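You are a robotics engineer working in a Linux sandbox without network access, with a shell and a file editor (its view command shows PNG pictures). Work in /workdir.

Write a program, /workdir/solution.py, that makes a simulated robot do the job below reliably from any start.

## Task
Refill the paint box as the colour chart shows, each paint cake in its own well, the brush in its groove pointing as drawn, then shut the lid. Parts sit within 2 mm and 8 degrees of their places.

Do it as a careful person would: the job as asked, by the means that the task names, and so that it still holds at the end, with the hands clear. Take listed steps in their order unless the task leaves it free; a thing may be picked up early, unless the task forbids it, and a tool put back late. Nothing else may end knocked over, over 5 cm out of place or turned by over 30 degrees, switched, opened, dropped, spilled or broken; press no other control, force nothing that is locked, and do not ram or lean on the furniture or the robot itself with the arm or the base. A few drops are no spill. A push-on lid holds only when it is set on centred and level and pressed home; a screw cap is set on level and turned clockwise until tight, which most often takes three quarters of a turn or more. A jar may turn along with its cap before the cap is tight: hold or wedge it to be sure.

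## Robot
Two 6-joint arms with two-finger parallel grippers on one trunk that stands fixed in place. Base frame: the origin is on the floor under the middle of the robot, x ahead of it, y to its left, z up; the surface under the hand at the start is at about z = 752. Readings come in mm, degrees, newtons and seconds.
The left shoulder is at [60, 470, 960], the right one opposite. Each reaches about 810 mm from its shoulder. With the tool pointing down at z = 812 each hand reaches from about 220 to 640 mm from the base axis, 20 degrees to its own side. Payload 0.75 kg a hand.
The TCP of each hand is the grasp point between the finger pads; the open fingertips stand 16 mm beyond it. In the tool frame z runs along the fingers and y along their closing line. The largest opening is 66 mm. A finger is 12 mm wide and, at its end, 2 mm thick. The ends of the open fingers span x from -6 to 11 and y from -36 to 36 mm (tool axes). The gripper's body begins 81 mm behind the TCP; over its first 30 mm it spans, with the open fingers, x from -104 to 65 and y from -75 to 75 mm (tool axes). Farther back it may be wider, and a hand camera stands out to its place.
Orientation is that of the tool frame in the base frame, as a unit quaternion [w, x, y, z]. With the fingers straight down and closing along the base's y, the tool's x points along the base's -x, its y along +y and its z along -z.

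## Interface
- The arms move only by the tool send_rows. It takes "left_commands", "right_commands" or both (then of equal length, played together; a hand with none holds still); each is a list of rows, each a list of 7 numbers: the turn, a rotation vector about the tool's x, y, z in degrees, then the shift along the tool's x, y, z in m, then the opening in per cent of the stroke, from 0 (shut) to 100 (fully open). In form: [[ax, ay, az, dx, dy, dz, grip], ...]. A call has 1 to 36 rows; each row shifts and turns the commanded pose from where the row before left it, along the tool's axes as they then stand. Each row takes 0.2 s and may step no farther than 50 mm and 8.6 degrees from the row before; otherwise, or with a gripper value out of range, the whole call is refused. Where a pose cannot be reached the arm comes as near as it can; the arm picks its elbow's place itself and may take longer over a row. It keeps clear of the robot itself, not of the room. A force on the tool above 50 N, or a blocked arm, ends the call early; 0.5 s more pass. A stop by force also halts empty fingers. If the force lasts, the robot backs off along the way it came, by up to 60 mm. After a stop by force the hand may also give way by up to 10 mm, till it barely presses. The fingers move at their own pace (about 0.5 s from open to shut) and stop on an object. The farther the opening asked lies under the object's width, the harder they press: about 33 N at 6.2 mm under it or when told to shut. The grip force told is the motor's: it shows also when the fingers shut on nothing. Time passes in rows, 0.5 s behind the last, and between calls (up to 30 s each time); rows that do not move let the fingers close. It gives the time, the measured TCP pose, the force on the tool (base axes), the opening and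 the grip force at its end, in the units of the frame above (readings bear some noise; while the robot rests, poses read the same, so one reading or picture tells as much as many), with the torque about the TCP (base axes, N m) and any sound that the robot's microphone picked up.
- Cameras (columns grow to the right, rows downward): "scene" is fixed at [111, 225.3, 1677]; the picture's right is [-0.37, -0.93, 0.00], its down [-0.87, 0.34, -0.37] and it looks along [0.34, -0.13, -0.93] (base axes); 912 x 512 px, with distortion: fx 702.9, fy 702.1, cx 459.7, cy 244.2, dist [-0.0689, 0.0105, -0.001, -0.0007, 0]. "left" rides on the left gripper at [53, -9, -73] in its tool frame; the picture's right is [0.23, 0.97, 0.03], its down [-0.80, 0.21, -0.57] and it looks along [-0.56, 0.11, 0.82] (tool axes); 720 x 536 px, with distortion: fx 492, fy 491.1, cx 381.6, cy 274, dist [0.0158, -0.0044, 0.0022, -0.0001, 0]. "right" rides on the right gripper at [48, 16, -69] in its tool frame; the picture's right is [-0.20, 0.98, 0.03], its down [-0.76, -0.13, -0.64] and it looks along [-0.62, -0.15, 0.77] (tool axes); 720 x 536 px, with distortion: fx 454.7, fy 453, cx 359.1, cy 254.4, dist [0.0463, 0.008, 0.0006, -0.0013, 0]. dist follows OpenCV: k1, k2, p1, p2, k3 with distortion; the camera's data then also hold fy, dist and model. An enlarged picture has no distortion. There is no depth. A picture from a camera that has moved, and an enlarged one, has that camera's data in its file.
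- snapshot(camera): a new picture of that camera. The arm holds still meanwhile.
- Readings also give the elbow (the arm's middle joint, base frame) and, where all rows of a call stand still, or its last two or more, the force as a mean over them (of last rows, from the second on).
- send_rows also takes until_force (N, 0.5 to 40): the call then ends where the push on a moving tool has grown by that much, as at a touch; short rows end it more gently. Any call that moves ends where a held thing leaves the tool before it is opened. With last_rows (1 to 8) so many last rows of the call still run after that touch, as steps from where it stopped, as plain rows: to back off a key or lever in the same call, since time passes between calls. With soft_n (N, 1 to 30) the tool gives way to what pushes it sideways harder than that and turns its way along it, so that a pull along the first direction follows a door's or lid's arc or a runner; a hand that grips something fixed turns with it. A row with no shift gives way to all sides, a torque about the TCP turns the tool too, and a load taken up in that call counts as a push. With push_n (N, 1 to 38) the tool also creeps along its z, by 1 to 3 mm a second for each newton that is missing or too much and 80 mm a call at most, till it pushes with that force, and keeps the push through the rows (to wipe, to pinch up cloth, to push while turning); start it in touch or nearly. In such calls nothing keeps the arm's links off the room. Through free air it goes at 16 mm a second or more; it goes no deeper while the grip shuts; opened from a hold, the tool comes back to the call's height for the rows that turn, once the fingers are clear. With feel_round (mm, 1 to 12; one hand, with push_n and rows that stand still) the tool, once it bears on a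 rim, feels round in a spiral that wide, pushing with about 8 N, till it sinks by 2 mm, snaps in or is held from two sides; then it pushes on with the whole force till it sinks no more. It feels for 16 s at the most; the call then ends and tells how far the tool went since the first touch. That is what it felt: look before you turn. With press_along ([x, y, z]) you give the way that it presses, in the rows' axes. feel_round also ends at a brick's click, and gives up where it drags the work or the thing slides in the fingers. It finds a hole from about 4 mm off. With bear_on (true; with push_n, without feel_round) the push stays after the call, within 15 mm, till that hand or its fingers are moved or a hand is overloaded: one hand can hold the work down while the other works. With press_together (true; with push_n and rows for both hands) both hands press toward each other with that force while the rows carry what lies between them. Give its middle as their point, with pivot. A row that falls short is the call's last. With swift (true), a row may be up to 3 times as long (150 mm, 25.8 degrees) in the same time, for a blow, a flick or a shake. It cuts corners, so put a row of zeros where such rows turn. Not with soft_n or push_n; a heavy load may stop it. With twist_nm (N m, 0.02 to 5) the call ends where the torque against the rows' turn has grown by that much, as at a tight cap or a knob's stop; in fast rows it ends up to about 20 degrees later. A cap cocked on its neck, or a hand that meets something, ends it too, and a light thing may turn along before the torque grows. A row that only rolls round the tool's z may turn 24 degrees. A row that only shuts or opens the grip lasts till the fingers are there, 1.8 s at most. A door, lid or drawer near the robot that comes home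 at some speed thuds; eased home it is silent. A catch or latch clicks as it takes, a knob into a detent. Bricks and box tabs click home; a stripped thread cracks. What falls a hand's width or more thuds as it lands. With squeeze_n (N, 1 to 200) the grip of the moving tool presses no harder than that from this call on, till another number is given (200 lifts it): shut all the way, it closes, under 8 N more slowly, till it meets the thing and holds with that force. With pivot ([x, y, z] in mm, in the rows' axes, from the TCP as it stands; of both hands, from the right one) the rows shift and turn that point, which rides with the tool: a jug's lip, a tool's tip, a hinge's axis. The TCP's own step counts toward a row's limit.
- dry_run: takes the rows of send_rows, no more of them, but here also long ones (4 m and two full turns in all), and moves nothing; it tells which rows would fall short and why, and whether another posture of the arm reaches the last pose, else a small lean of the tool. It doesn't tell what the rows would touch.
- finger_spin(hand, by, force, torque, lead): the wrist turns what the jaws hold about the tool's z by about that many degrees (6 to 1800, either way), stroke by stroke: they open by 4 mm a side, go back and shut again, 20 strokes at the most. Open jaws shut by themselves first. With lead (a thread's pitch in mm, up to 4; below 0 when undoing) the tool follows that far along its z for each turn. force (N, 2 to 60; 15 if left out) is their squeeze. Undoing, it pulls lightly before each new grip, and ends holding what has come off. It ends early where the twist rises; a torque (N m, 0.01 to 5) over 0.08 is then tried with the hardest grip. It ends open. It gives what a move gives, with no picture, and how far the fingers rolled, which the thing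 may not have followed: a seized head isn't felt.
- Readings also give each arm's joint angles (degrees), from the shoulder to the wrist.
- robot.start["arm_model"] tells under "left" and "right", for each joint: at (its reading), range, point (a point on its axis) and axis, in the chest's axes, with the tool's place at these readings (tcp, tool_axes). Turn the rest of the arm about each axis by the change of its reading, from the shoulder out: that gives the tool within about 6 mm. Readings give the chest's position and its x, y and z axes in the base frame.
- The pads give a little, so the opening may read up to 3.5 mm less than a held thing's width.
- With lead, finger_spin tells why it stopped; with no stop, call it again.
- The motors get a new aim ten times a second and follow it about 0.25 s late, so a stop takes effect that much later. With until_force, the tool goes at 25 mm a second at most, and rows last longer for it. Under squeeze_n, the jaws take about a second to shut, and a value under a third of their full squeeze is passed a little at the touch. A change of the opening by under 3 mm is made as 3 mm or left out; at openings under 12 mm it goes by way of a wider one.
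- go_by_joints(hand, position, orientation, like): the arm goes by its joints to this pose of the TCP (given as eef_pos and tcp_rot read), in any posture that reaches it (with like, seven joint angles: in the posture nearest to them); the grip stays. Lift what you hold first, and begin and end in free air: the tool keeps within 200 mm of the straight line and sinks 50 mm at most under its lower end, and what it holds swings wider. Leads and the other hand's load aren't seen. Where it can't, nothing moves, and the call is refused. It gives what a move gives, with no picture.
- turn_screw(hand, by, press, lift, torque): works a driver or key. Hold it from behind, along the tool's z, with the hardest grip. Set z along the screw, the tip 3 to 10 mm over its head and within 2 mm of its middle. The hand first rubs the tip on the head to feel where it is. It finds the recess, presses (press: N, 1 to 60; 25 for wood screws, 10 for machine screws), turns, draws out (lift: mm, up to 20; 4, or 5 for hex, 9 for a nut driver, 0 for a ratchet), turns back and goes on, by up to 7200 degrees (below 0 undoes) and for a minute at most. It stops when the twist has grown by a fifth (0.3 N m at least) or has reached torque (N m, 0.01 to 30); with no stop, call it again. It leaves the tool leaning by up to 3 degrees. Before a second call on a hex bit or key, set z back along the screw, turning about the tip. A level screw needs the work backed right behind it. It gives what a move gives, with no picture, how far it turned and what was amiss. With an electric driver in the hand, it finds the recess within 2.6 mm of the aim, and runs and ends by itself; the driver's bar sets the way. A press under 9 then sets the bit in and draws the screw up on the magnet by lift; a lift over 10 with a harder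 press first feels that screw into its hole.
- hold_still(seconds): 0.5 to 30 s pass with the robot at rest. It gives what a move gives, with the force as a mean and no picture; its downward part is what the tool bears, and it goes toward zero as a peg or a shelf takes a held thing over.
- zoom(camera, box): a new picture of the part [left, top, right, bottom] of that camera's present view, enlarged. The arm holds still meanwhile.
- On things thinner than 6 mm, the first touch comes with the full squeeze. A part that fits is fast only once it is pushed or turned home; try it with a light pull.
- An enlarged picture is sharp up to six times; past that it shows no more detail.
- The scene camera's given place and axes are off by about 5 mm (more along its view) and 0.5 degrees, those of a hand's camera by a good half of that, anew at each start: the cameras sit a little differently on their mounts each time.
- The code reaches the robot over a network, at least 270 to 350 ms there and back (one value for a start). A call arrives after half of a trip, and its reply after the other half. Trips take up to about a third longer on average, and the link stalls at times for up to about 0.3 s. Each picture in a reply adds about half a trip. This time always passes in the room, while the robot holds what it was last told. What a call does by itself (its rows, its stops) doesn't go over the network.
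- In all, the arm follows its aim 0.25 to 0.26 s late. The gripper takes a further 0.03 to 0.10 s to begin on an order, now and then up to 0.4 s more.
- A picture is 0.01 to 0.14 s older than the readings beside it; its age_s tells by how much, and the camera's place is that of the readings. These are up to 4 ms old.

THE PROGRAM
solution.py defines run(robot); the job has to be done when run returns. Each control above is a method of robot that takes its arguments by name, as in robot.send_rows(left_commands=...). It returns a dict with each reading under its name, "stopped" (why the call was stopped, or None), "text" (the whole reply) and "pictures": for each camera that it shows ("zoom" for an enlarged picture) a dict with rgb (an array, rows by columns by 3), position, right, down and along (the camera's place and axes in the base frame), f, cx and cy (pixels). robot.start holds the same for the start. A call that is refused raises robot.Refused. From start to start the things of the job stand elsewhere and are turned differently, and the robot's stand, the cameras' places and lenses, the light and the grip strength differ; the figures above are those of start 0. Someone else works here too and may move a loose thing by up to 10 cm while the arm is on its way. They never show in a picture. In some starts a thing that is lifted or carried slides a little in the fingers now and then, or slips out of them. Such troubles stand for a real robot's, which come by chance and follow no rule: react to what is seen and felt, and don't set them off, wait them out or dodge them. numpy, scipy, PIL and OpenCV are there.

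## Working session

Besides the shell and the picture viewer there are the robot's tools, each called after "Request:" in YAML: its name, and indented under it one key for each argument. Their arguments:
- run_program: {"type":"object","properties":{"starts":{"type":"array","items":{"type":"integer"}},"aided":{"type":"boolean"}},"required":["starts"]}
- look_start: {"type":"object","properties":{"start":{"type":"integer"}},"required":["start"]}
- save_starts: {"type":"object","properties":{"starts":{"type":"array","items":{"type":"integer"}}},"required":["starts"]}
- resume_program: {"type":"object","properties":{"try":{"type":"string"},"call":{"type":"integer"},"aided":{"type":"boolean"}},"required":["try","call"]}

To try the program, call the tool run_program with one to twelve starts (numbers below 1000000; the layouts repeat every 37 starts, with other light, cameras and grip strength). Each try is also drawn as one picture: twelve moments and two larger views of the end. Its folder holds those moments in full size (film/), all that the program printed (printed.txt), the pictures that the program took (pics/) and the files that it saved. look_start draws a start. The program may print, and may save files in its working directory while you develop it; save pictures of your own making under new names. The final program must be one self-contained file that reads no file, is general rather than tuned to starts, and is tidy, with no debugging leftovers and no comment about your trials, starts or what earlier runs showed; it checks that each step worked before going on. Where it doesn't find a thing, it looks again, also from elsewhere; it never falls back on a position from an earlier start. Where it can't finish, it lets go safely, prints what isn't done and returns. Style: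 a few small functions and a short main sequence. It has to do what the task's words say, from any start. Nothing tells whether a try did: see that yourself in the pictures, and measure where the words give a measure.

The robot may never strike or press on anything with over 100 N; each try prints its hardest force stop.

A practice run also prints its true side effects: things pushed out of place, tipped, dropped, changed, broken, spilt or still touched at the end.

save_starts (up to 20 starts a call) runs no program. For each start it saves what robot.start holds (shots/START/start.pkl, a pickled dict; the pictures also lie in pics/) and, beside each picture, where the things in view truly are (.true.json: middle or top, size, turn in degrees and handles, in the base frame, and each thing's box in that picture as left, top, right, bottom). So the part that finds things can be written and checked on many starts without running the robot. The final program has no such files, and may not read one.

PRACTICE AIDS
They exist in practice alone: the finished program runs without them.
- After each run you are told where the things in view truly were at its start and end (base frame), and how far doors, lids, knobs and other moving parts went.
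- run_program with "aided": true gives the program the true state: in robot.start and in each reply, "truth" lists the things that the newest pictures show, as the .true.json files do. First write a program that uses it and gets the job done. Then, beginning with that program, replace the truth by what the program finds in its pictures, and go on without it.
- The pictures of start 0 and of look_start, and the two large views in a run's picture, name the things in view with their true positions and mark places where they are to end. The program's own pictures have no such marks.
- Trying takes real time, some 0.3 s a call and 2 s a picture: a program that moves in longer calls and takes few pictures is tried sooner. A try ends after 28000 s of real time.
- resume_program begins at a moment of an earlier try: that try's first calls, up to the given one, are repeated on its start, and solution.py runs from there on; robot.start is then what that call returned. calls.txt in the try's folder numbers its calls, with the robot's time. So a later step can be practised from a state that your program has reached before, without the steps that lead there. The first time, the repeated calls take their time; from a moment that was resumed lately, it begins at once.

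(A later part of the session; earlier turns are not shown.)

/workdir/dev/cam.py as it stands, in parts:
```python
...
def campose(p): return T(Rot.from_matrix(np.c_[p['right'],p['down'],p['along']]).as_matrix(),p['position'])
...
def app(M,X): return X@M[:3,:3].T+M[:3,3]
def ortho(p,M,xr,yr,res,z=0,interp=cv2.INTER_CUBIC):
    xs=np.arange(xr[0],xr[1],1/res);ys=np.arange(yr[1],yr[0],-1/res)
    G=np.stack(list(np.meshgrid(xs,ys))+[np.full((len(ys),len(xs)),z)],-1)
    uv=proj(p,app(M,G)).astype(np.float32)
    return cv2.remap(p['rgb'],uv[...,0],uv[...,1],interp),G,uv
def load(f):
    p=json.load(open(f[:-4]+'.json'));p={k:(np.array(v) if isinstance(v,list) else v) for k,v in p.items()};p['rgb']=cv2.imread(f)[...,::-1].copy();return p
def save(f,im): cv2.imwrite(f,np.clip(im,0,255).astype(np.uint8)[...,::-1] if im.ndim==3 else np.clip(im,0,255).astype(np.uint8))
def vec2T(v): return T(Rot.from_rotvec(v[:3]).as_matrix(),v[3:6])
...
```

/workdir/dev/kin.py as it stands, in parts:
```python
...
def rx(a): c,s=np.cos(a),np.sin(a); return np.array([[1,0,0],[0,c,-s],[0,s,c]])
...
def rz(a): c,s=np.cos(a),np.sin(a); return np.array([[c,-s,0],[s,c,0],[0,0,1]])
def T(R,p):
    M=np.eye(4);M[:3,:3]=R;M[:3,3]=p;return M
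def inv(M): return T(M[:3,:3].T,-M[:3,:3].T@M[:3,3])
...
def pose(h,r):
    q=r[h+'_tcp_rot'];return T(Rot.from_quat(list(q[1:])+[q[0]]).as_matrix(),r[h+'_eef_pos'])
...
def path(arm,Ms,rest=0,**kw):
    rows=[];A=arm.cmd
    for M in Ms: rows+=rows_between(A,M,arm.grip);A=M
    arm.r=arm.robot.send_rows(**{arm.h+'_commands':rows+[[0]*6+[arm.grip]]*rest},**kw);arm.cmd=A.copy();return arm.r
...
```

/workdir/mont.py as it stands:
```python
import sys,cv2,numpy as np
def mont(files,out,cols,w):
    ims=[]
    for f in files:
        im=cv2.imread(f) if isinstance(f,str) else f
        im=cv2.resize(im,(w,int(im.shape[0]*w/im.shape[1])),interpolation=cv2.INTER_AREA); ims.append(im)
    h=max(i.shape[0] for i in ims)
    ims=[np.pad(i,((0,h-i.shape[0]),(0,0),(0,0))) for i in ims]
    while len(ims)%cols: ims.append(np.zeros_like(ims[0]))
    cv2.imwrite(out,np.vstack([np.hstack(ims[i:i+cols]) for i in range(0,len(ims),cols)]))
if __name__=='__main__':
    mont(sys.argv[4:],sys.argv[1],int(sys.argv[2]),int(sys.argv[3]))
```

Request:
run_program:
  starts: [0,3,7,10,16,19,22,28]
  aided: true

```text
start 0: the program ran to its end; ended at 225 s after 143 calls; force stops 0; side effects: none; picture: runs/010_start0/film.png
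truly, at the start (base frame, mm): watercolour paint box middle [426.0, 161.0, 760.0], turned 90.0 degrees; light green paint cake middle [401.0, -178.0, 755.0], turned 24.0 degrees; white paint cake middle [497.0, -190.0, 755.0], turned 103.0 degrees; dark green paint cake middle [459.0, 47.0, 755.0], turned 137.0 degrees; yellow paint cake middle [505.0, -104.0, 755.0], turned -171.0 degrees; ochre paint cake middle [440.0, -68.0, 755.0], turned -35.0 degrees; scarlet paint cake middle [468.0, -31.0, 755.0], turned -170.0 degrees; light brown paint cake middle [560.0, -160.0, 755.0], turned -20.0 degrees; crimson paint cake middle [469.0, -147.0, 755.0], turned -115.0 degrees; dark brown paint cake middle [397.0, 37.0, 755.0], turned 93.0 degrees; bright blue paint cake middle [425.0, -25.0, 755.0], turned 43.0 degrees; black paint cake middle [394.0, -83.0, 755.0], turned 33.0 degrees; dark blue paint cake middle [560.0, -97.0, 755.0], turned 78.0 degrees; pocket paintbrush middle [435.0, 306.0, 754.0], turned 12.0 degrees; paint box lid middle [499.0, 161.0, 805.0], turned to 122.0 degrees (shut 0.0, open 122.0); colour chart middle [643.0, 163.0, 887.0], turned -88.0 degrees
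truly, at the end (base frame, mm): watercolour paint box middle [426.0, 161.0, 760.0], turned 90.0 degrees; light green paint cake middle [401.0, -178.0, 755.0], turned 24.0 degrees; white paint cake middle [497.0, -190.0, 755.0], turned 103.0 degrees; dark green paint cake middle [459.0, 47.0, 755.0], turned 137.0 degrees; yellow paint cake middle [505.0, -104.0, 755.0], turned -171.0 degrees; ochre paint cake middle [440.0, -68.0, 755.0], turned -35.0 degrees; scarlet paint cake middle [468.0, -31.0, 755.0], turned -170.0 degrees; light brown paint cake middle [560.0, -160.0, 755.0], turned -20.0 degrees; crimson paint cake middle [469.0, -147.0, 755.0], turned -115.0 degrees; dark brown paint cake middle [397.0, 37.0, 755.0], turned 93.0 degrees; bright blue paint cake middle [425.0, -25.0, 755.0], turned 43.0 degrees; black paint cake middle [394.0, -83.0, 755.0], turned 33.0 degrees; dark blue paint cake middle [560.0, -97.0, 755.0], turned 78.0 degrees; pocket paintbrush middle [435.0, 306.0, 754.0], turned 12.0 degrees; bauble card middle [640.0, 556.0, 752.0], turned -82.0 degrees
truly, parts that move: paint box lid turns from 0 (shut) to 122 (open) degrees: 122 at the start, 122 to 122 on the way, 122 at the end

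start 3: the program ran to its end; ended at 226 s after 143 calls; force stops 0; side effects: none; picture: runs/010_start3/film.png
truly, at the start (base frame, mm): watercolour paint box middle [366.0, 128.0, 753.0], turned 79.0 degrees; light green paint cake middle [321.0, -223.0, 748.0], turned -162.0 degrees; white paint cake middle [447.0, -246.0, 748.0], turned 102.0 degrees; dark green paint cake middle [269.0, -158.0, 748.0], turned 60.0 degrees; yellow paint cake middle [459.0, -179.0, 748.0], turned 153.0 degrees; ochre paint cake middle [392.0, -92.0, 748.0], turned -75.0 degrees; scarlet paint cake middle [346.0, -20.0, 748.0], turned -161.0 degrees; light brown paint cake middle [318.0, -158.0, 748.0], turned 134.0 degrees; crimson paint cake middle [404.0, -127.0, 748.0], turned -106.0 degrees; dark brown paint cake middle [309.0, -111.0, 748.0], turned -163.0 degrees; bright blue paint cake middle [362.0, -244.0, 748.0], turned -114.0 degrees; black paint cake middle [368.0, -141.0, 748.0], turned 40.0 degrees; dark blue paint cake middle [347.0, -67.0, 748.0], turned 13.0 degrees; pocket paintbrush middle [431.0, 295.0, 746.0], turned -20.0 degrees; paint box lid middle [438.0, 114.0, 799.0], turned to 122.0 degrees (shut 0.0, open 122.0); colour chart middle [554.0, 61.0, 879.0], turned -95.0 degrees
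truly, at the end (base frame, mm): watercolour paint box middle [366.0, 128.0, 753.0], turned 79.0 degrees; white paint cake middle [447.0, -246.0, 748.0], turned 102.0 degrees; dark green paint cake middle [269.0, -158.0, 748.0], turned 60.0 degrees; scarlet paint cake middle [346.0, -20.0, 748.0], turned -161.0 degrees; dark brown paint cake middle [309.0, -111.0, 748.0], turned -163.0 degrees; dark blue paint cake middle [347.0, -67.0, 748.0], turned 13.0 degrees; pocket paintbrush middle [431.0, 295.0, 746.0], turned -20.0 degrees; rinsing bowl middle [509.0, -526.0, 773.0], turned -66.0 degrees; sponge middle [524.0, -366.0, 762.0]; bauble card middle [560.0, 467.0, 745.0], turned -53.0 degrees; plain gift card middle [625.0, 587.0, 745.0], turned -100.0 degrees; measuring jug middle [695.0, -587.0, 816.0], turned -47.0 degrees
truly, parts that move: paint box lid turns from 0 (shut) to 122 (open) degrees: 122 at the start, 122 to 122 on the way, 122 at the end

start 7: the program ran to its end; ended at 224 s after 143 calls; force stops 0; side effects: none; picture: runs/010_start7/film.png
truly, at the start (base frame, mm): watercolour paint box middle [305.0, 38.0, 763.0], turned 81.0 degrees; light green paint cake middle [270.0, -204.0, 758.0], turned 171.0 degrees; white paint cake middle [349.0, -255.0, 758.0], turned 62.0 degrees; dark green paint cake middle [299.0, -289.0, 758.0], turned -117.0 degrees; yellow paint cake middle [201.0, -247.0, 758.0], turned 115.0 degrees; ochre paint cake middle [229.0, -157.0, 758.0], turned 166.0 degrees; scarlet paint cake middle [232.0, -92.0, 758.0], turned -170.0 degrees; light brown paint cake middle [323.0, -71.0, 758.0], turned 17.0 degrees; crimson paint cake middle [302.0, -229.0, 758.0], turned -24.0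 degrees; dark brown paint cake middle [338.0, -146.0, 758.0], turned -162.0 degrees; bright blue paint cake middle [276.0, -70.0, 758.0], turned 170.0 degrees; black paint cake middle [287.0, -126.0, 758.0], turned 177.0 degrees; dark blue paint cake middle [349.0, -209.0, 758.0], turned -115.0 degrees; pocket paintbrush middle [376.0, 319.0, 757.0], turned 105.0 degrees; paint box lid middle [380.0, 26.0, 811.0], turned to 122.0 degrees (shut 0.0, open 122.0); colour chart middle [512.0, 27.0, 890.0], turned -98.0 degrees
truly, at the end (base frame, mm): watercolour paint box middle [305.0, 38.0, 763.0], turned 81.0 degrees; light green paint cake middle [270.0, -204.0, 758.0], turned 171.0 degrees; white paint cake middle [349.0, -255.0, 758.0], turned 62.0 degrees; dark green paint cake middle [299.0, -289.0, 758.0], turned -117.0 degrees; yellow paint cake middle [201.0, -247.0, 758.0], turned 115.0 degrees; ochre paint cake middle [229.0, -157.0, 758.0], turned 166.0 degrees; scarlet paint cake middle [232.0, -92.0, 758.0], turned -170.0 degrees; light brown paint cake middle [323.0, -71.0, 758.0], turned 17.0 degrees; crimson paint cake middle [302.0, -229.0, 758.0], turned -24.0 degrees; dark brown paint cake middle [338.0, -146.0, 758.0], turned -162.0 degrees; bright blue paint cake middle [276.0, -70.0, 758.0], turned 170.0 degrees; black paint cake middle [287.0, -126.0, 758.0], turned 177.0 degrees; dark blue paint cake middle [349.0, -209.0, 758.0], turned -115.0 degrees; pocket paintbrush middle [376.0, 319.0, 757.0], turned 105.0 degrees; rinsing bowl middle [432.0, -587.0, 786.0], turned -116.0 degrees; sponge middle [484.0, -393.0, 772.0]
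truly, parts that move: paint box lid turns from 0 (shut) to 122 (open) degrees: 122 at the start, 122 to 122 on the way, 122 at the end

start 10: the program ran to its end; ended at 233 s after 143 calls; force stops 0; side effects: none; picture: runs/010_start10/film.png
truly, at the start (base frame, mm): watercolour paint box middle [539.0, 110.0, 757.0], turned -114.0 degrees; light green paint cake middle [492.0, -142.0, 752.0], turned 54.0 degrees; white paint cake middle [377.0, -154.0, 752.0], turned 12.0 degrees; dark green paint cake middle [431.0, -56.0, 752.0], turned 174.0 degrees; yellow paint cake middle [495.0, -99.0, 752.0], turned 24.0 degrees; ochre paint cake middle [517.0, -207.0, 752.0], turned -59.0 degrees; scarlet paint cake middle [471.0, -41.0, 752.0], turned 152.0 degrees; light brown paint cake middle [360.0, -207.0, 752.0], turned 174.0 degrees; crimson paint cake middle [469.0, -218.0, 752.0], turned -107.0 degrees; dark brown paint cake middle [447.0, -114.0, 752.0], turned 88.0 degrees; bright blue paint cake middle [518.0, -44.0, 752.0], turned 104.0 degrees; black paint cake middle [415.0, -213.0, 752.0], turned 45.0 degrees; dark blue paint cake middle [516.0, -281.0, 752.0], turned -86.0 degrees; pocket paintbrush middle [537.0, 235.0, 751.0], turned 147.0 degrees; paint box lid middle [472.0, 139.0, 803.0], turned to 122.0 degrees (shut 0.0, open 122.0); sponge middle [593.0, -447.0, 767.0]
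truly, at the end (base frame, mm): watercolour paint box middle [539.0, 110.0, 757.0], turned -114.0 degrees; light green paint cake middle [492.0, -142.0, 752.0], turned 54.0 degrees; white paint cake middle [377.0, -154.0, 752.0], turned 12.0 degrees; dark green paint cake middle [431.0, -56.0, 752.0], turned 174.0 degrees; yellow paint cake middle [495.0, -99.0, 752.0], turned 24.0 degrees; ochre paint cake middle [517.0, -207.0, 752.0], turned -59.0 degrees; scarlet paint cake middle [471.0, -41.0, 752.0], turned 152.0 degrees; light brown paint cake middle [360.0, -207.0, 752.0], turned 174.0 degrees; crimson paint cake middle [469.0, -218.0, 752.0], turned -107.0 degrees; dark brown paint cake middle [447.0, -114.0, 752.0], turned 88.0 degrees; bright blue paint cake middle [518.0, -44.0, 752.0], turned 104.0 degrees; black paint cake middle [415.0, -213.0, 752.0], turned 45.0 degrees; dark blue paint cake middle [516.0, -281.0, 752.0], turned -86.0 degrees; pocket paintbrush middle [537.0, 235.0, 751.0], turned 147.0 degrees; sponge middle [593.0, -447.0, 767.0]; rinsing bowl middle [597.0, -602.0, 778.0], turned -62.0 degrees
truly, parts that move: paint box lid turns from 0 (shut) to 122 (open) degrees: 122 at the start, 122 to 122 on the way, 122 at the end

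start 16: the program ran to its end; ended at 224 s after 143 calls; force stops 0; side effects: none; picture: runs/010_start16/film.png
truly, at the start (base frame, mm): watercolour paint box middle [432.0, 39.0, 767.0], turned -178.0 degrees; light green paint cake middle [374.0, -145.0, 761.0], turned 133.0 degrees; white paint cake middle [384.0, -71.0, 761.0], turned -116.0 degrees; dark green paint cake middle [439.0, -256.0, 761.0], turned 59.0 degrees; yellow paint cake middle [347.0, -103.0, 761.0], turned -121.0 degrees; ochre paint cake middle [382.0, -257.0, 761.0], turned 85.0 degrees; scarlet paint cake middle [431.0, -205.0, 761.0], turned -22.0 degrees; light brown paint cake middle [321.0, -149.0, 761.0], turned -62.0 degrees; crimson paint cake middle [387.0, -184.0, 761.0], turned 131.0 degrees; dark brown paint cake middle [428.0, -163.0, 761.0], turned 106.0 degrees; bright blue paint cake middle [451.0, -51.0, 761.0], turned 40.0 degrees; black paint cake middle [437.0, -90.0, 761.0], turned 83.0 degrees; dark blue paint cake middle [484.0, -225.0, 761.0], turned 18.0 degrees; pocket paintbrush middle [480.0, 246.0, 760.0], turned 155.0 degrees; paint box lid middle [429.0, 115.0, 814.0], turned to 122.0 degrees (shut 0.0, open 122.0); sponge middle [605.0, -361.0, 775.0]
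truly, at the end (base frame, mm): watercolour paint box middle [432.0, 39.0, 767.0], turned -178.0 degrees; light green paint cake middle [374.0, -145.0, 761.0], turned 133.0 degrees; white paint cake middle [384.0, -71.0, 761.0], turned -116.0 degrees; dark green paint cake middle [439.0, -256.0, 761.0], turned 59.0 degrees; yellow paint cake middle [347.0, -103.0, 761.0], turned -121.0 degrees; ochre paint cake middle [382.0, -257.0, 761.0], turned 85.0 degrees; scarlet paint cake middle [431.0, -205.0, 761.0], turned -22.0 degrees; light brown paint cake middle [321.0, -149.0, 761.0], turned -62.0 degrees; crimson paint cake middle [387.0, -184.0, 761.0], turned 131.0 degrees; dark brown paint cake middle [428.0, -163.0, 761.0], turned 106.0 degrees; bright blue paint cake middle [451.0, -51.0, 761.0], turned 40.0 degrees; black paint cake middle [437.0, -90.0, 761.0], turned 83.0 degrees; dark blue paint cake middle [484.0, -225.0, 761.0], turned 18.0 degrees; pocket paintbrush middle [480.0, 246.0, 760.0], turned 155.0 degrees; rinsing bowl middle [560.0, -572.0, 789.0], turned -94.0 degrees; sponge middle [605.0, -361.0, 775.0]
truly, parts that move: paint box lid turns from 0 (shut) to 122 (open) degrees: 122 at the start, 122 to 122 on the way, 122 at the end

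start 19: the program ran to its end; ended at 217 s after 143 calls; force stops 0; side effects: none; picture: runs/010_start19/film.png
truly, at the start (base frame, mm): watercolour paint box middle [304.0, 271.0, 766.0], turned -147.0 degrees; light green paint cake middle [340.0, -45.0, 761.0], turned -148.0 degrees; white paint cake middle [350.0, -139.0, 761.0], turned -6.0 degrees; dark green paint cake middle [434.0, 33.0, 761.0], turned 128.0 degrees; yellow paint cake middle [404.0, -59.0, 761.0], turned 11.0 degrees; ochre paint cake middle [357.0, 127.0, 761.0], turned 27.0 degrees; scarlet paint cake middle [345.0, 31.0, 761.0], turned 57.0 degrees; light brown paint cake middle [375.0, -13.0, 761.0], turned -17.0 degrees; crimson paint cake middle [372.0, -89.0, 761.0], turned 32.0 degrees; dark brown paint cake middle [473.0, -41.0, 761.0], turned 62.0 degrees; bright blue paint cake middle [422.0, -94.0, 761.0], turned -56.0 degrees; black paint cake middle [423.0, 101.0, 761.0], turned -21.0 degrees; dark blue paint cake middle [311.0, 50.0, 761.0], turned 133.0 degrees; pocket paintbrush middle [235.0, 438.0, 759.0], turned -117.0 degrees; paint box lid middle [262.0, 336.0, 814.0], turned to 122.0 degrees (shut 0.0, open 122.0); colour chart middle [513.0, 245.0, 892.0], turned -77.0 degrees
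truly, at the end (base frame, mm): watercolour paint box middle [304.0, 271.0, 766.0], turned -147.0 degrees; light green paint cake middle [340.0, -45.0, 761.0], turned -148.0 degrees; white paint cake middle [350.0, -139.0, 761.0], turned -6.0 degrees; dark green paint cake middle [434.0, 33.0, 761.0], turned 128.0 degrees; yellow paint cake middle [404.0, -59.0, 761.0], turned 11.0 degrees; ochre paint cake middle [357.0, 127.0, 761.0], turned 27.0 degrees; scarlet paint cake middle [345.0, 31.0, 761.0], turned 57.0 degrees; light brown paint cake middle [375.0, -13.0, 761.0], turned -17.0 degrees; crimson paint cake middle [372.0, -89.0, 761.0], turned 32.0 degrees; dark brown paint cake middle [473.0, -41.0, 761.0], turned 62.0 degrees; bright blue paint cake middle [422.0, -94.0, 761.0], turned -56.0 degrees; black paint cake middle [423.0, 101.0, 761.0], turned -21.0 degrees; dark blue paint cake middle [311.0, 50.0, 761.0], turned 133.0 degrees; pocket paintbrush middle [235.0, 438.0, 759.0], turned -117.0 degrees; paint box lid middle [262.0, 336.0, 814.0], turned to 122.0 degrees (shut 0.0, open 122.0); felt pen middle [514.0, 515.0, 764.0], turned -78.0 degrees
truly, parts that move: paint box lid turns from 0 (shut) to 122 (open) degrees: 122 at the start, 122 to 122 on the way, 122 at the end

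start 22: the program ran to its end; ended at 225 s after 143 calls; force stops 0; side effects: none; picture: runs/010_start22/film.png
truly, at the start (base frame, mm): watercolour paint box middle [366.0, 229.0, 760.0], turned 9.0 degrees; light green paint cake middle [370.0, -77.0, 754.0], turned -94.0 degrees; white paint cake middle [347.0, -13.0, 754.0], turned 6.0 degrees; dark green paint cake middle [477.0, -98.0, 754.0], turned -109.0 degrees; yellow paint cake middle [363.0, 79.0, 754.0], turned 137.0 degrees; ochre paint cake middle [412.0, 60.0, 754.0], turned -51.0 degrees; scarlet paint cake middle [492.0, -37.0, 754.0], turned 19.0 degrees; light brown paint cake middle [476.0, 18.0, 754.0], turned -102.0 degrees; crimson paint cake middle [488.0, 108.0, 754.0], turned -176.0 degrees; dark brown paint cake middle [399.0, -13.0, 754.0], turned -94.0 degrees; bright blue paint cake middle [440.0, -51.0, 754.0], turned -126.0 degrees; black paint cake middle [384.0, -140.0, 754.0], turned 136.0 degrees; dark blue paint cake middle [457.0, 90.0, 754.0], turned -170.0 degrees; pocket paintbrush middle [380.0, 353.0, 753.0], turned -26.0 degrees; paint box lid middle [378.0, 149.0, 810.0], turned to 122.0 degrees (shut 0.0, open 122.0); colour chart middle [579.0, 225.0, 885.0], turned -78.0 degrees
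truly, at the end (base frame, mm): watercolour paint box middle [371.0, 240.0, 760.0], turned 4.0 degrees; light green paint cake middle [370.0, -77.0, 754.0], turned -94.0 degrees; white paint cake middle [347.0, -13.0, 754.0], turned 6.0 degrees; dark green paint cake middle [477.0, -98.0, 754.0], turned -109.0 degrees; yellow paint cake middle [363.0, 79.0, 754.0], turned 137.0 degrees; ochre paint cake middle [412.0, 60.0, 754.0], turned -51.0 degrees; scarlet paint cake middle [492.0, -37.0, 754.0], turned 19.0 degrees; light brown paint cake middle [476.0, 18.0, 754.0], turned -102.0 degrees; crimson paint cake middle [488.0, 108.0, 754.0], turned -176.0 degrees; dark brown paint cake middle [399.0, -13.0, 754.0], turned -94.0 degrees; bright blue paint cake middle [440.0, -51.0, 754.0], turned -126.0 degrees; black paint cake middle [384.0, -140.0, 754.0], turned 136.0 degrees; dark blue paint cake middle [457.0, 90.0, 754.0], turned -170.0 degrees; pocket paintbrush middle [380.0, 353.0, 753.0], turned -26.0 degrees; bauble card middle [526.0, 617.0, 751.0], turned -74.0 degrees; felt pen middle [582.0, 475.0, 757.0], turned -80.0 degrees
truly, parts that move: paint box lid turns from 0 (shut) to 122 (open) degrees: 122 at the start, 122 to 122 on the way, 122 at the end

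start 28: the program ran to its end; ended at 225 s after 143 calls; force stops 0; side effects: none; picture: runs/010_start28/film.png
truly, at the start (base frame, mm): watercolour paint box middle [469.0, 144.0, 768.0], turned 57.0 degrees; light green paint cake middle [487.0, -155.0, 764.0], turned 144.0 degrees; white paint cake middle [447.0, -114.0, 764.0], turned -7.0 degrees; dark green paint cake middle [389.0, 24.0, 764.0], turned 104.0 degrees; yellow paint cake middle [397.0, -73.0, 764.0], turned 161.0 degrees; ochre paint cake middle [347.0, -172.0, 764.0], turned -117.0 degrees; scarlet paint cake middle [386.0, -128.0, 764.0], turned 40.0 degrees; light brown paint cake middle [486.0, -13.0, 764.0], turned -144.0 degrees; crimson paint cake middle [418.0, -4.0, 764.0], turned 66.0 degrees; dark brown paint cake middle [444.0, -164.0, 764.0], turned -164.0 degrees; bright blue paint cake middle [365.0, -33.0, 764.0], turned -116.0 degrees; black paint cake middle [416.0, -172.0, 764.0], turned -159.0 degrees; dark blue paint cake middle [441.0, 43.0, 764.0], turned -142.0 degrees; pocket paintbrush middle [482.0, 299.0, 762.0], turned -131.0 degrees; paint box lid middle [529.0, 105.0, 813.0], turned to 122.0 degrees (shut 0.0, open 122.0); colour chart middle [631.0, 92.0, 895.0], turned -103.0 degrees
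truly, at the end (base frame, mm): watercolour paint box middle [469.0, 144.0, 768.0], turned 57.0 degrees; light green paint cake middle [487.0, -155.0, 764.0], turned 144.0 degrees; white paint cake middle [447.0, -114.0, 764.0], turned -7.0 degrees; dark green paint cake middle [389.0, 24.0, 764.0], turned 104.0 degrees; yellow paint cake middle [397.0, -73.0, 764.0], turned 161.0 degrees; ochre paint cake middle [347.0, -172.0, 764.0], turned -117.0 degrees; scarlet paint cake middle [386.0, -128.0, 764.0], turned 40.0 degrees; light brown paint cake middle [486.0, -13.0, 764.0], turned -144.0 degrees; crimson paint cake middle [418.0, -4.0, 764.0], turned 66.0 degrees; dark brown paint cake middle [444.0, -164.0, 764.0], turned -164.0 degrees; bright blue paint cake middle [365.0, -33.0, 764.0], turned -116.0 degrees; black paint cake middle [416.0, -172.0, 764.0], turned -159.0 degrees; dark blue paint cake middle [441.0, 43.0, 764.0], turned -142.0 degrees; pocket paintbrush middle [482.0, 299.0, 762.0], turned -131.0 degrees; rinsing bowl middle [587.0, -535.0, 790.0], turned -91.0 degrees
truly, parts that move: paint box lid turns from 0 (shut) to 122 (open) degrees: 122 at the start, 122 to 122 on the way, 122 at the end
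```

```bash
cd /workdir; df -h . | tail -1; cat > t6.py <<'E'
import sys,glob;sys.path.insert(0,'/workdir/dev')
from cam import *
from mont import mont
import pickle
D,t=pickle.load(open('runs/010_start19/data.pkl','rb'))
c=t['colour chart']
F=T(rz(np.radians(c['yaw']))@rx(np.radians(62)),c['centre'])@T(np.eye(3),[0,0,0])
F[:3,3]+=rz(np.radians(c['yaw']))@[0,-17,0]
ims=[]
for d in [D[0]]+[d for d in D if d['tag']=='chart'][:16:2]:
    p=d['p'];o,_,_=ortho(p,inv(campose(p))@F,(-240,240),(-180,180),1.3);ims.append(o[...,::-1])
mont(ims,'v/a.jpg',3,520)
E
python3 t6.py
```

```text
/dev/vda        252G  2.7G   79G   4% /
```

View /workdir/v/a.jpg

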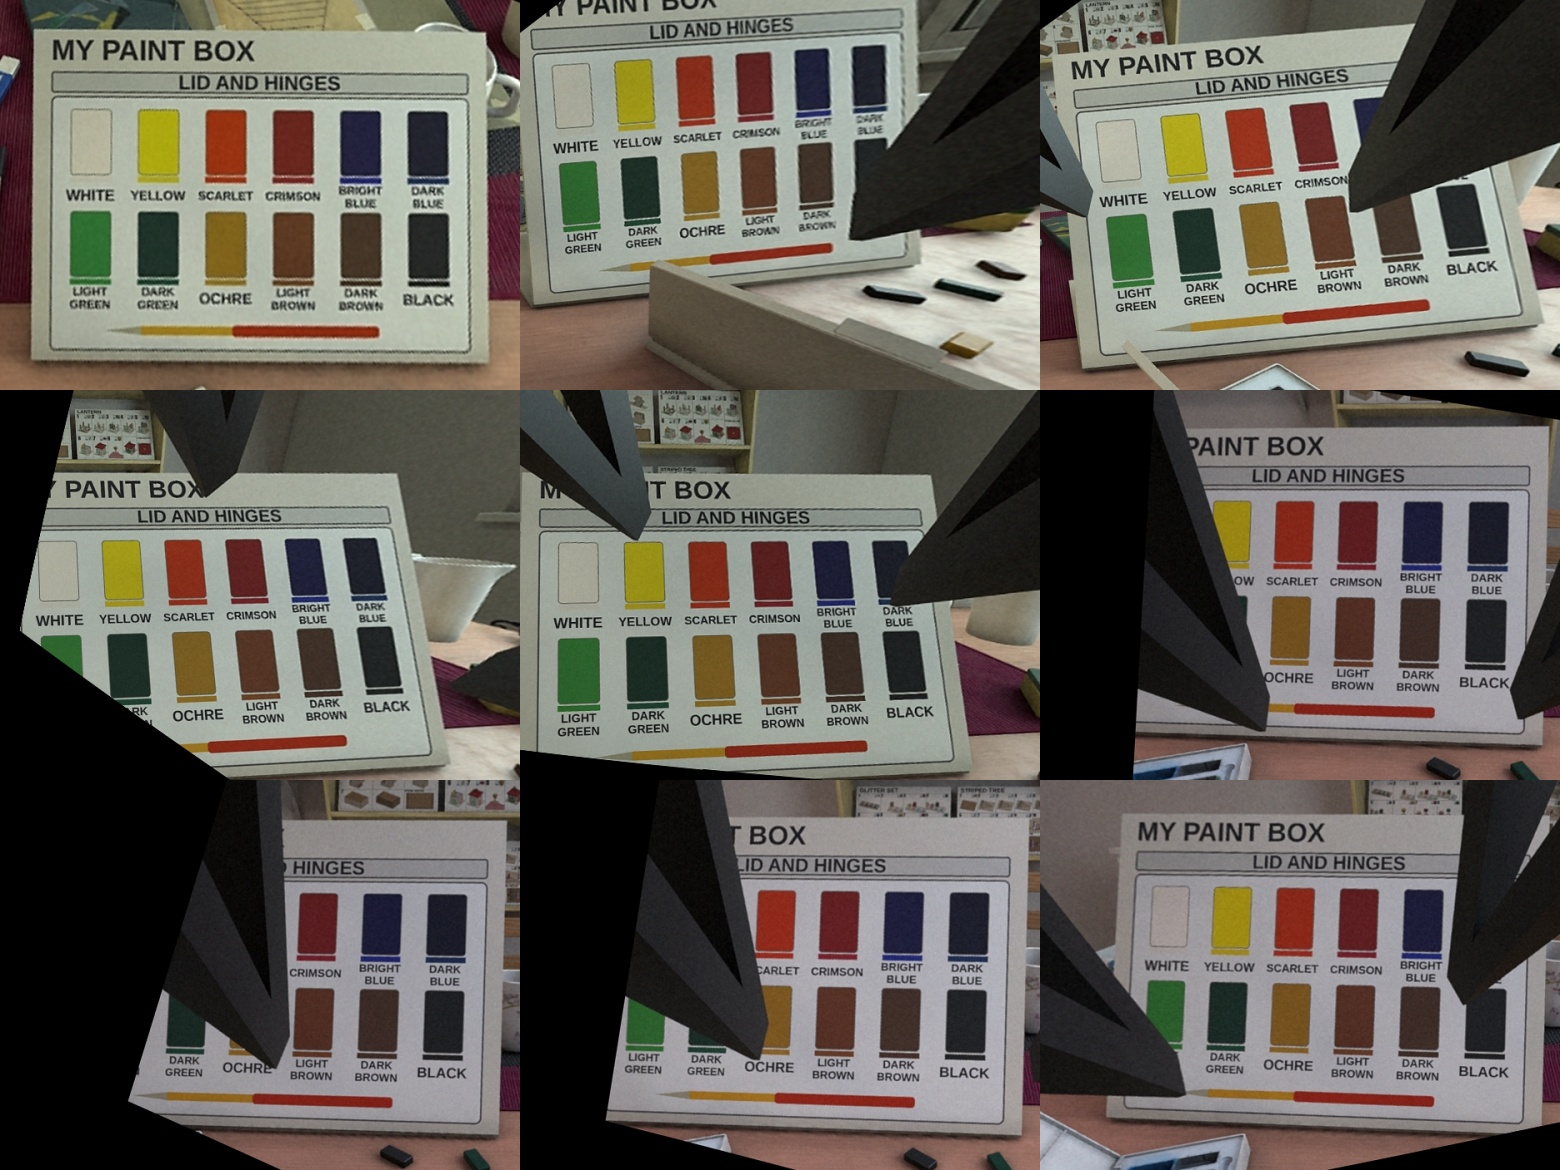

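```bash
cd /workdir; cat > dev/vis.py <<'E'
import numpy as np, cv2
from scipy.spatial.transform import Rotation as Rot
from scipy.ndimage import gaussian_filter1d
from kin import *
from cam import app, vec2T, T2vec, campose, save, ortho
class View:
    def __init__(s,p):
        s.p=p;s.rgb=p['rgb'].astype(np.float32);s.f=p['f'];s.F=np.array([p['f'],p.get('fy',p['f'])]);s.c=np.array([p['cx'],p['cy']]);s.dist=p.get('dist',np.zeros(5));s._b={}
    def project(s,X):
        z=np.maximum(X[...,2],1e-3);x=X[...,0]/z;y=X[...,1]/z
        k1,k2,p1,p2,_=s.dist;r2=np.minimum(x*x+y*y,1.5);f=1+k1*r2+k2*r2*r2
        return np.stack([x*f+2*p1*x*y+p2*(r2+2*x*x),y*f+p1*(r2+2*y*y)+2*p2*x*y],-1)*s.F+s.c
    def at(s,uv,blur=0.7):
        if blur not in s._b: s._b[blur]=cv2.GaussianBlur(s.rgb,(0,0),blur)
        u=np.clip(uv,-9,9999).astype(np.float32).reshape(-1,uv.shape[-2],2)
        return cv2.remap(s._b[blur],u,None,cv2.INTER_LINEAR,borderValue=(np.nan,)*3).reshape(*uv.shape[:-1],3)
def along(segs,step,trim=0):
    P=[];D=[];I=[]
    for i,(a,b) in enumerate(np.array(segs,float)):
        L=np.linalg.norm(b-a);d=(b-a)/L
        for t in np.linspace(trim,L-trim,max(2,int((L-2*trim)/step)+1)): P.append(a+d*t);D.append(d);I.append(i)
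    return np.array(P),np.array(D),np.array(I)
def rect(x,y,w,h,z=0):
    c=[(x-w/2,y-h/2,z),(x+w/2,y-h/2,z),(x+w/2,y+h/2,z),(x-w/2,y+h/2,z)]
    return [(c[i],c[(i+1)%4]) for i in range(4)]
def normals(v,M,P,D):
    uv=v.project(app(M,P));t=v.project(app(M,P+0.1*D))-uv;t/=np.linalg.norm(t,axis=1)[:,None]+1e-9
    return uv,np.c_[-t[:,1],t[:,0]]
def find_edges(v,M,P,D,reach,signed=True):
    uv,n=normals(v,M,P,D)
    r=np.maximum(reach*v.f/np.maximum(app(M,P)[:,2],20),2.5);t=np.linspace(-1,1,31)*r[:,None]
    prof=v.at(uv[:,None]+n[:,None]*t[...,None],0.7 if np.median(r)<12 else 1.5)
    d=np.gradient(prof,axis=1)/(r[:,None,None]/15)
    d=d.mean(2) if signed else np.sqrt((d*d).mean(2))
    ok=np.isfinite(d).all(1);d=gaussian_filter1d(np.nan_to_num(d),np.clip(8/np.median(r),.6,3),axis=1)
    k=d.argmax(1);ok&=(k>0)&(k<30)&(d.max(1)>1.5);k=np.clip(k,1,29);i=np.arange(len(k));a,b,c=d[i,k-1],d[i,k],d[i,k+1]
    off=t[i,k]+r/15*np.clip((a-c)/(2*(a-2*b+c)-1e-9),-1,1)
    return uv+n*off[:,None],n,ok,b
def fit(v,M,P,D,reaches,sig=(10,10,10,50,50,50),signed=True,full=False):
    M0=M;x=np.zeros(6);w0=1/(np.array(sig)*np.r_[[np.pi/180]*3,1,1,1])**2
    for reach in reaches:
        uv,n,ok,st=find_edges(v,M0@vec2T(x),P,D,reach,signed)
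        res=lambda x:((v.project(app(M0@vec2T(x),P[ok]))-uv[ok])*n[ok]).sum(1)
        px=v.f/np.median(app(M,P)[:,2])
        for it in range(6):
            e=res(x);J=np.stack([(res(x+d)-e)/1e-4 for d in np.eye(6)*1e-4],1)
            c=max(.35,reach*px*(.3,.2,.15,.1,.1,.1)[it]);w=1/(c*c+e*e)
            H=J.T@(J*w[:,None])/4;x=x-np.linalg.solve(H+np.diag(w0),J.T@(w*e)/4+w0*x)
    E=np.full(len(P),np.nan);E[ok]=res(x)
    return (M0@vec2T(x),E,H)
def slide(v,M,P,D,rng,step,gap,turns=(0,)):
    g=np.arange(-rng,rng+.01,step);S=np.stack(np.meshgrid(g,g,[0]),-1).reshape(-1,1,3);N=np.c_[D[:,1],-D[:,0],D[:,2]];best=(-1e9,)
    for a in turns:
        R=rz(np.radians(a))
        sc=np.nansum(np.clip((v.at(v.project(app(M,(P+N*gap)@R.T+S)))-v.at(v.project(app(M,(P-N*gap)@R.T+S)))).mean(2),-25,25),1)
        if sc.max()>best[0]: best=(sc.max(),M@T(R,S[sc.argmax(),0]))
    return best[1]
E
cat > t7.py <<'E'
import sys,glob;sys.path.insert(0,'/workdir/dev')
from vis import *
from mont import mont
import pickle
np.set_printoptions(precision=2,suppress=True,linewidth=200,floatmode='fixed')
D,t=pickle.load(open('runs/010_start19/data.pkl','rb'))
c=t['colour chart']
F=T(rz(np.radians(c['yaw']))@rx(np.radians(62)),c['centre']);F[:3,3]+=rz(np.radians(c['yaw']))@[0,-17,0]
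W=np.array([[62.2*(c-2.5),y,37.3,60] for y in (48.5,-44.5) for c in range(6)])
V=[View(d['p']) for d in D if d['tag']=='chart']
P,Dn,I=along(sum([rect(*w) for w in W],[]),6,5)
Ms=[]
for v in V:
    M=slide(v,inv(campose(v.p))@F,P[::3],Dn[::3],45,3,4,range(-8,9,2));M,E,_=fit(v,M,P,Dn,(8,4,2));Ms.append(M)
for it in range(6):
    P,Dn,I=along(sum([rect(*w) for w in W],[]),6,5);R=[]
    for k,v in enumerate(V):
        Ms[k],E,_=fit(v,Ms[k],P,Dn,(2,2));uv,n=normals(v,Ms[k],P,Dn);g=((v.project(app(Ms[k],P+np.c_[Dn[:,1],-Dn[:,0],Dn[:,2]]))-uv)*n).sum(1);R.append(-E/g)
    R=np.array(R);o=np.array([np.nanmedian(R[:,I==e]) for e in range(48)]).reshape(12,4)
    W+=np.c_[(o[:,1]-o[:,3])/2,(o[:,2]-o[:,0])/2,o[:,1]+o[:,3],o[:,0]+o[:,2]]
print(W,np.nanmedian(abs(R)),np.sum(abs(R)<.4,1))
O=[]
for v,M in zip(V,Ms):
    o,G,uv=ortho(v.p,M,(-225,225),(-165,165),3);o=o.astype(np.float32);o[o.max(2)==0]=np.nan;O.append(o)
o=np.nanpercentile(np.array(O)[:,::1].mean(3),50,axis=0) if 0 else np.nanmedian(O,0)
save('v/a.jpg',np.nan_to_num(o)*1.3)
g=o.mean(2)
from scipy.signal import find_peaks
for name,pr,f in [('x',g[430:440].mean(0),lambda i:i/3-225),('y',g[:,1180:1220].mean(1),lambda i:165-i/3),('brush',g[855:870].mean(0),lambda i:i/3-225),('by',g[:,750:850].mean(1),lambda i:165-i/3)]:
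    d=abs(np.gradient(pr));k,_=find_peaks(d,height=3);print(name,f(k))
E
python3 t7.py
```

```text
[[-155.41   48.16   38.86   61.16]
 [ -93.18   48.30   38.69   60.27]
 [ -31.01   48.27   37.70   59.54]
 [  31.12   48.33   37.50   59.56]
 [  93.30   48.30   37.37   59.30]
 [ 155.50   48.29   37.38   59.34]
 [-155.43  -44.54   37.74   59.75]
 [ -93.24  -44.60   37.69   59.42]
 [ -31.01  -44.50   37.81   59.84]
 [  31.11  -44.60   37.59   59.57]
 [  93.29  -44.60   37.53   59.55]
 [ 155.48  -44.69   37.40   59.37]] 0.08149733653530103 [ 25 118 284 226  43 175 195 315 204 206 162 108 240 140 289 204]
x [-222.33 -215.67 -209.67 -208.33 -192.67 -191.00 -190.00 -174.33 -173.33 -172.33 -171.00 -168.67 -167.33 -164.33 -162.33 -158.00 -156.00 -154.33 -152.33 -148.00 -146.00 -142.00 -140.00 -136.67
 -112.33 -110.33 -108.67 -103.33  -98.67  -96.67  -95.33  -93.67  -87.33  -78.00  -75.67  -74.33  -50.00  -12.33   11.67   49.67   74.00  112.33  136.67  174.33  192.00  193.67  210.00  215.33
  218.33]
y [ 158.33  147.67  143.67  120.00  118.33  112.67  111.33  110.33  108.67  101.67  100.33   97.33   96.00   94.33   93.33   91.33   90.00   89.00   88.00   87.00   84.67   57.33   52.67   26.33
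   23.67   18.67   16.33   13.67   -8.00   -8.67  -67.00  -69.33  -74.33  -77.00  -81.33  -87.00  -88.67  -91.00 -132.00 -133.00 -133.67 -139.00 -149.33]
brush [-215.33 -214.00 -213.00 -209.33 -204.00 -203.00 -193.67 -192.33 -191.00 -188.33 -187.33 -186.67  -59.00  -49.67  108.00  192.00  193.33  209.67  211.33]
by [ 157.33  150.33  119.67  118.00  116.33  113.00  111.00  109.67  107.67  104.67  103.67  101.33  100.00   97.33   96.00   93.67   93.00   90.00   89.00   85.00   79.00   25.00   23.67   18.33
   16.67   14.33   10.33    8.67    7.00    4.67    3.00    2.00   -1.00   -8.00  -67.67  -69.00  -74.67  -76.00  -77.00  -78.67  -80.00  -81.33  -83.67  -84.33  -88.67  -90.67  -94.33  -96.00
 -111.00 -114.00 -115.67 -120.67 -132.33 -133.67 -139.00 -142.33 -143.33 -146.33 -147.33 -149.00 -149.67 -151.00]
```

View /workdir/v/a.jpg

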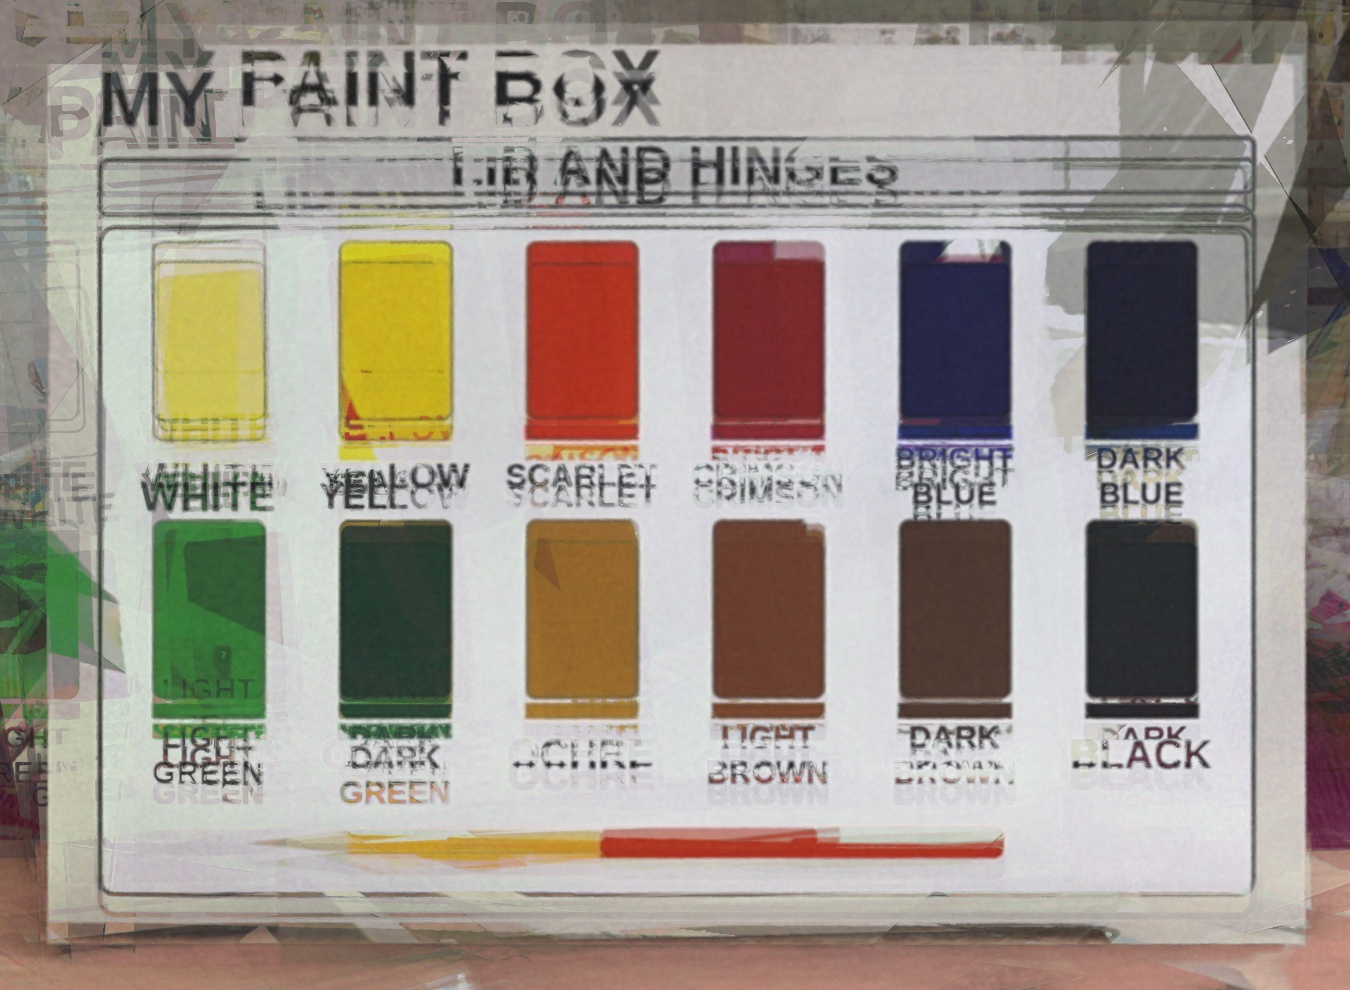

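```bash
cd /workdir; cat > t8.py <<'E'
import sys,glob;sys.path.insert(0,'/workdir/dev')
from vis import *
from mont import mont
import pickle
ims=[]
for s,h in ((3,'left'),(22,'right')):
    D,t=pickle.load(open(f'runs/010_start{s}/data.pkl','rb'))
    for d in [d for d in D if d['tag']=='finger' and d['h']==h][0:5:2]:
        v=View(d['p']);X=inv(campose(d['p']))@pose(h,d['r']);w=d['r'][h+'_grip_width']
        im=(255*(v.rgb/255)**.5).astype(np.uint8)[...,::-1].copy()
        for sg in(-1,1):
            for x in (-6,0,6):
                u=v.project(app(X,np.array([x,sg*w/2,16.])));cv2.circle(im,tuple(u.round().astype(int)),2,(0,0,255),-1)
        ims.append(im)
mont(ims,'v/a.jpg',3,660)
E
python3 t8.py
```

```text
(no output)
```

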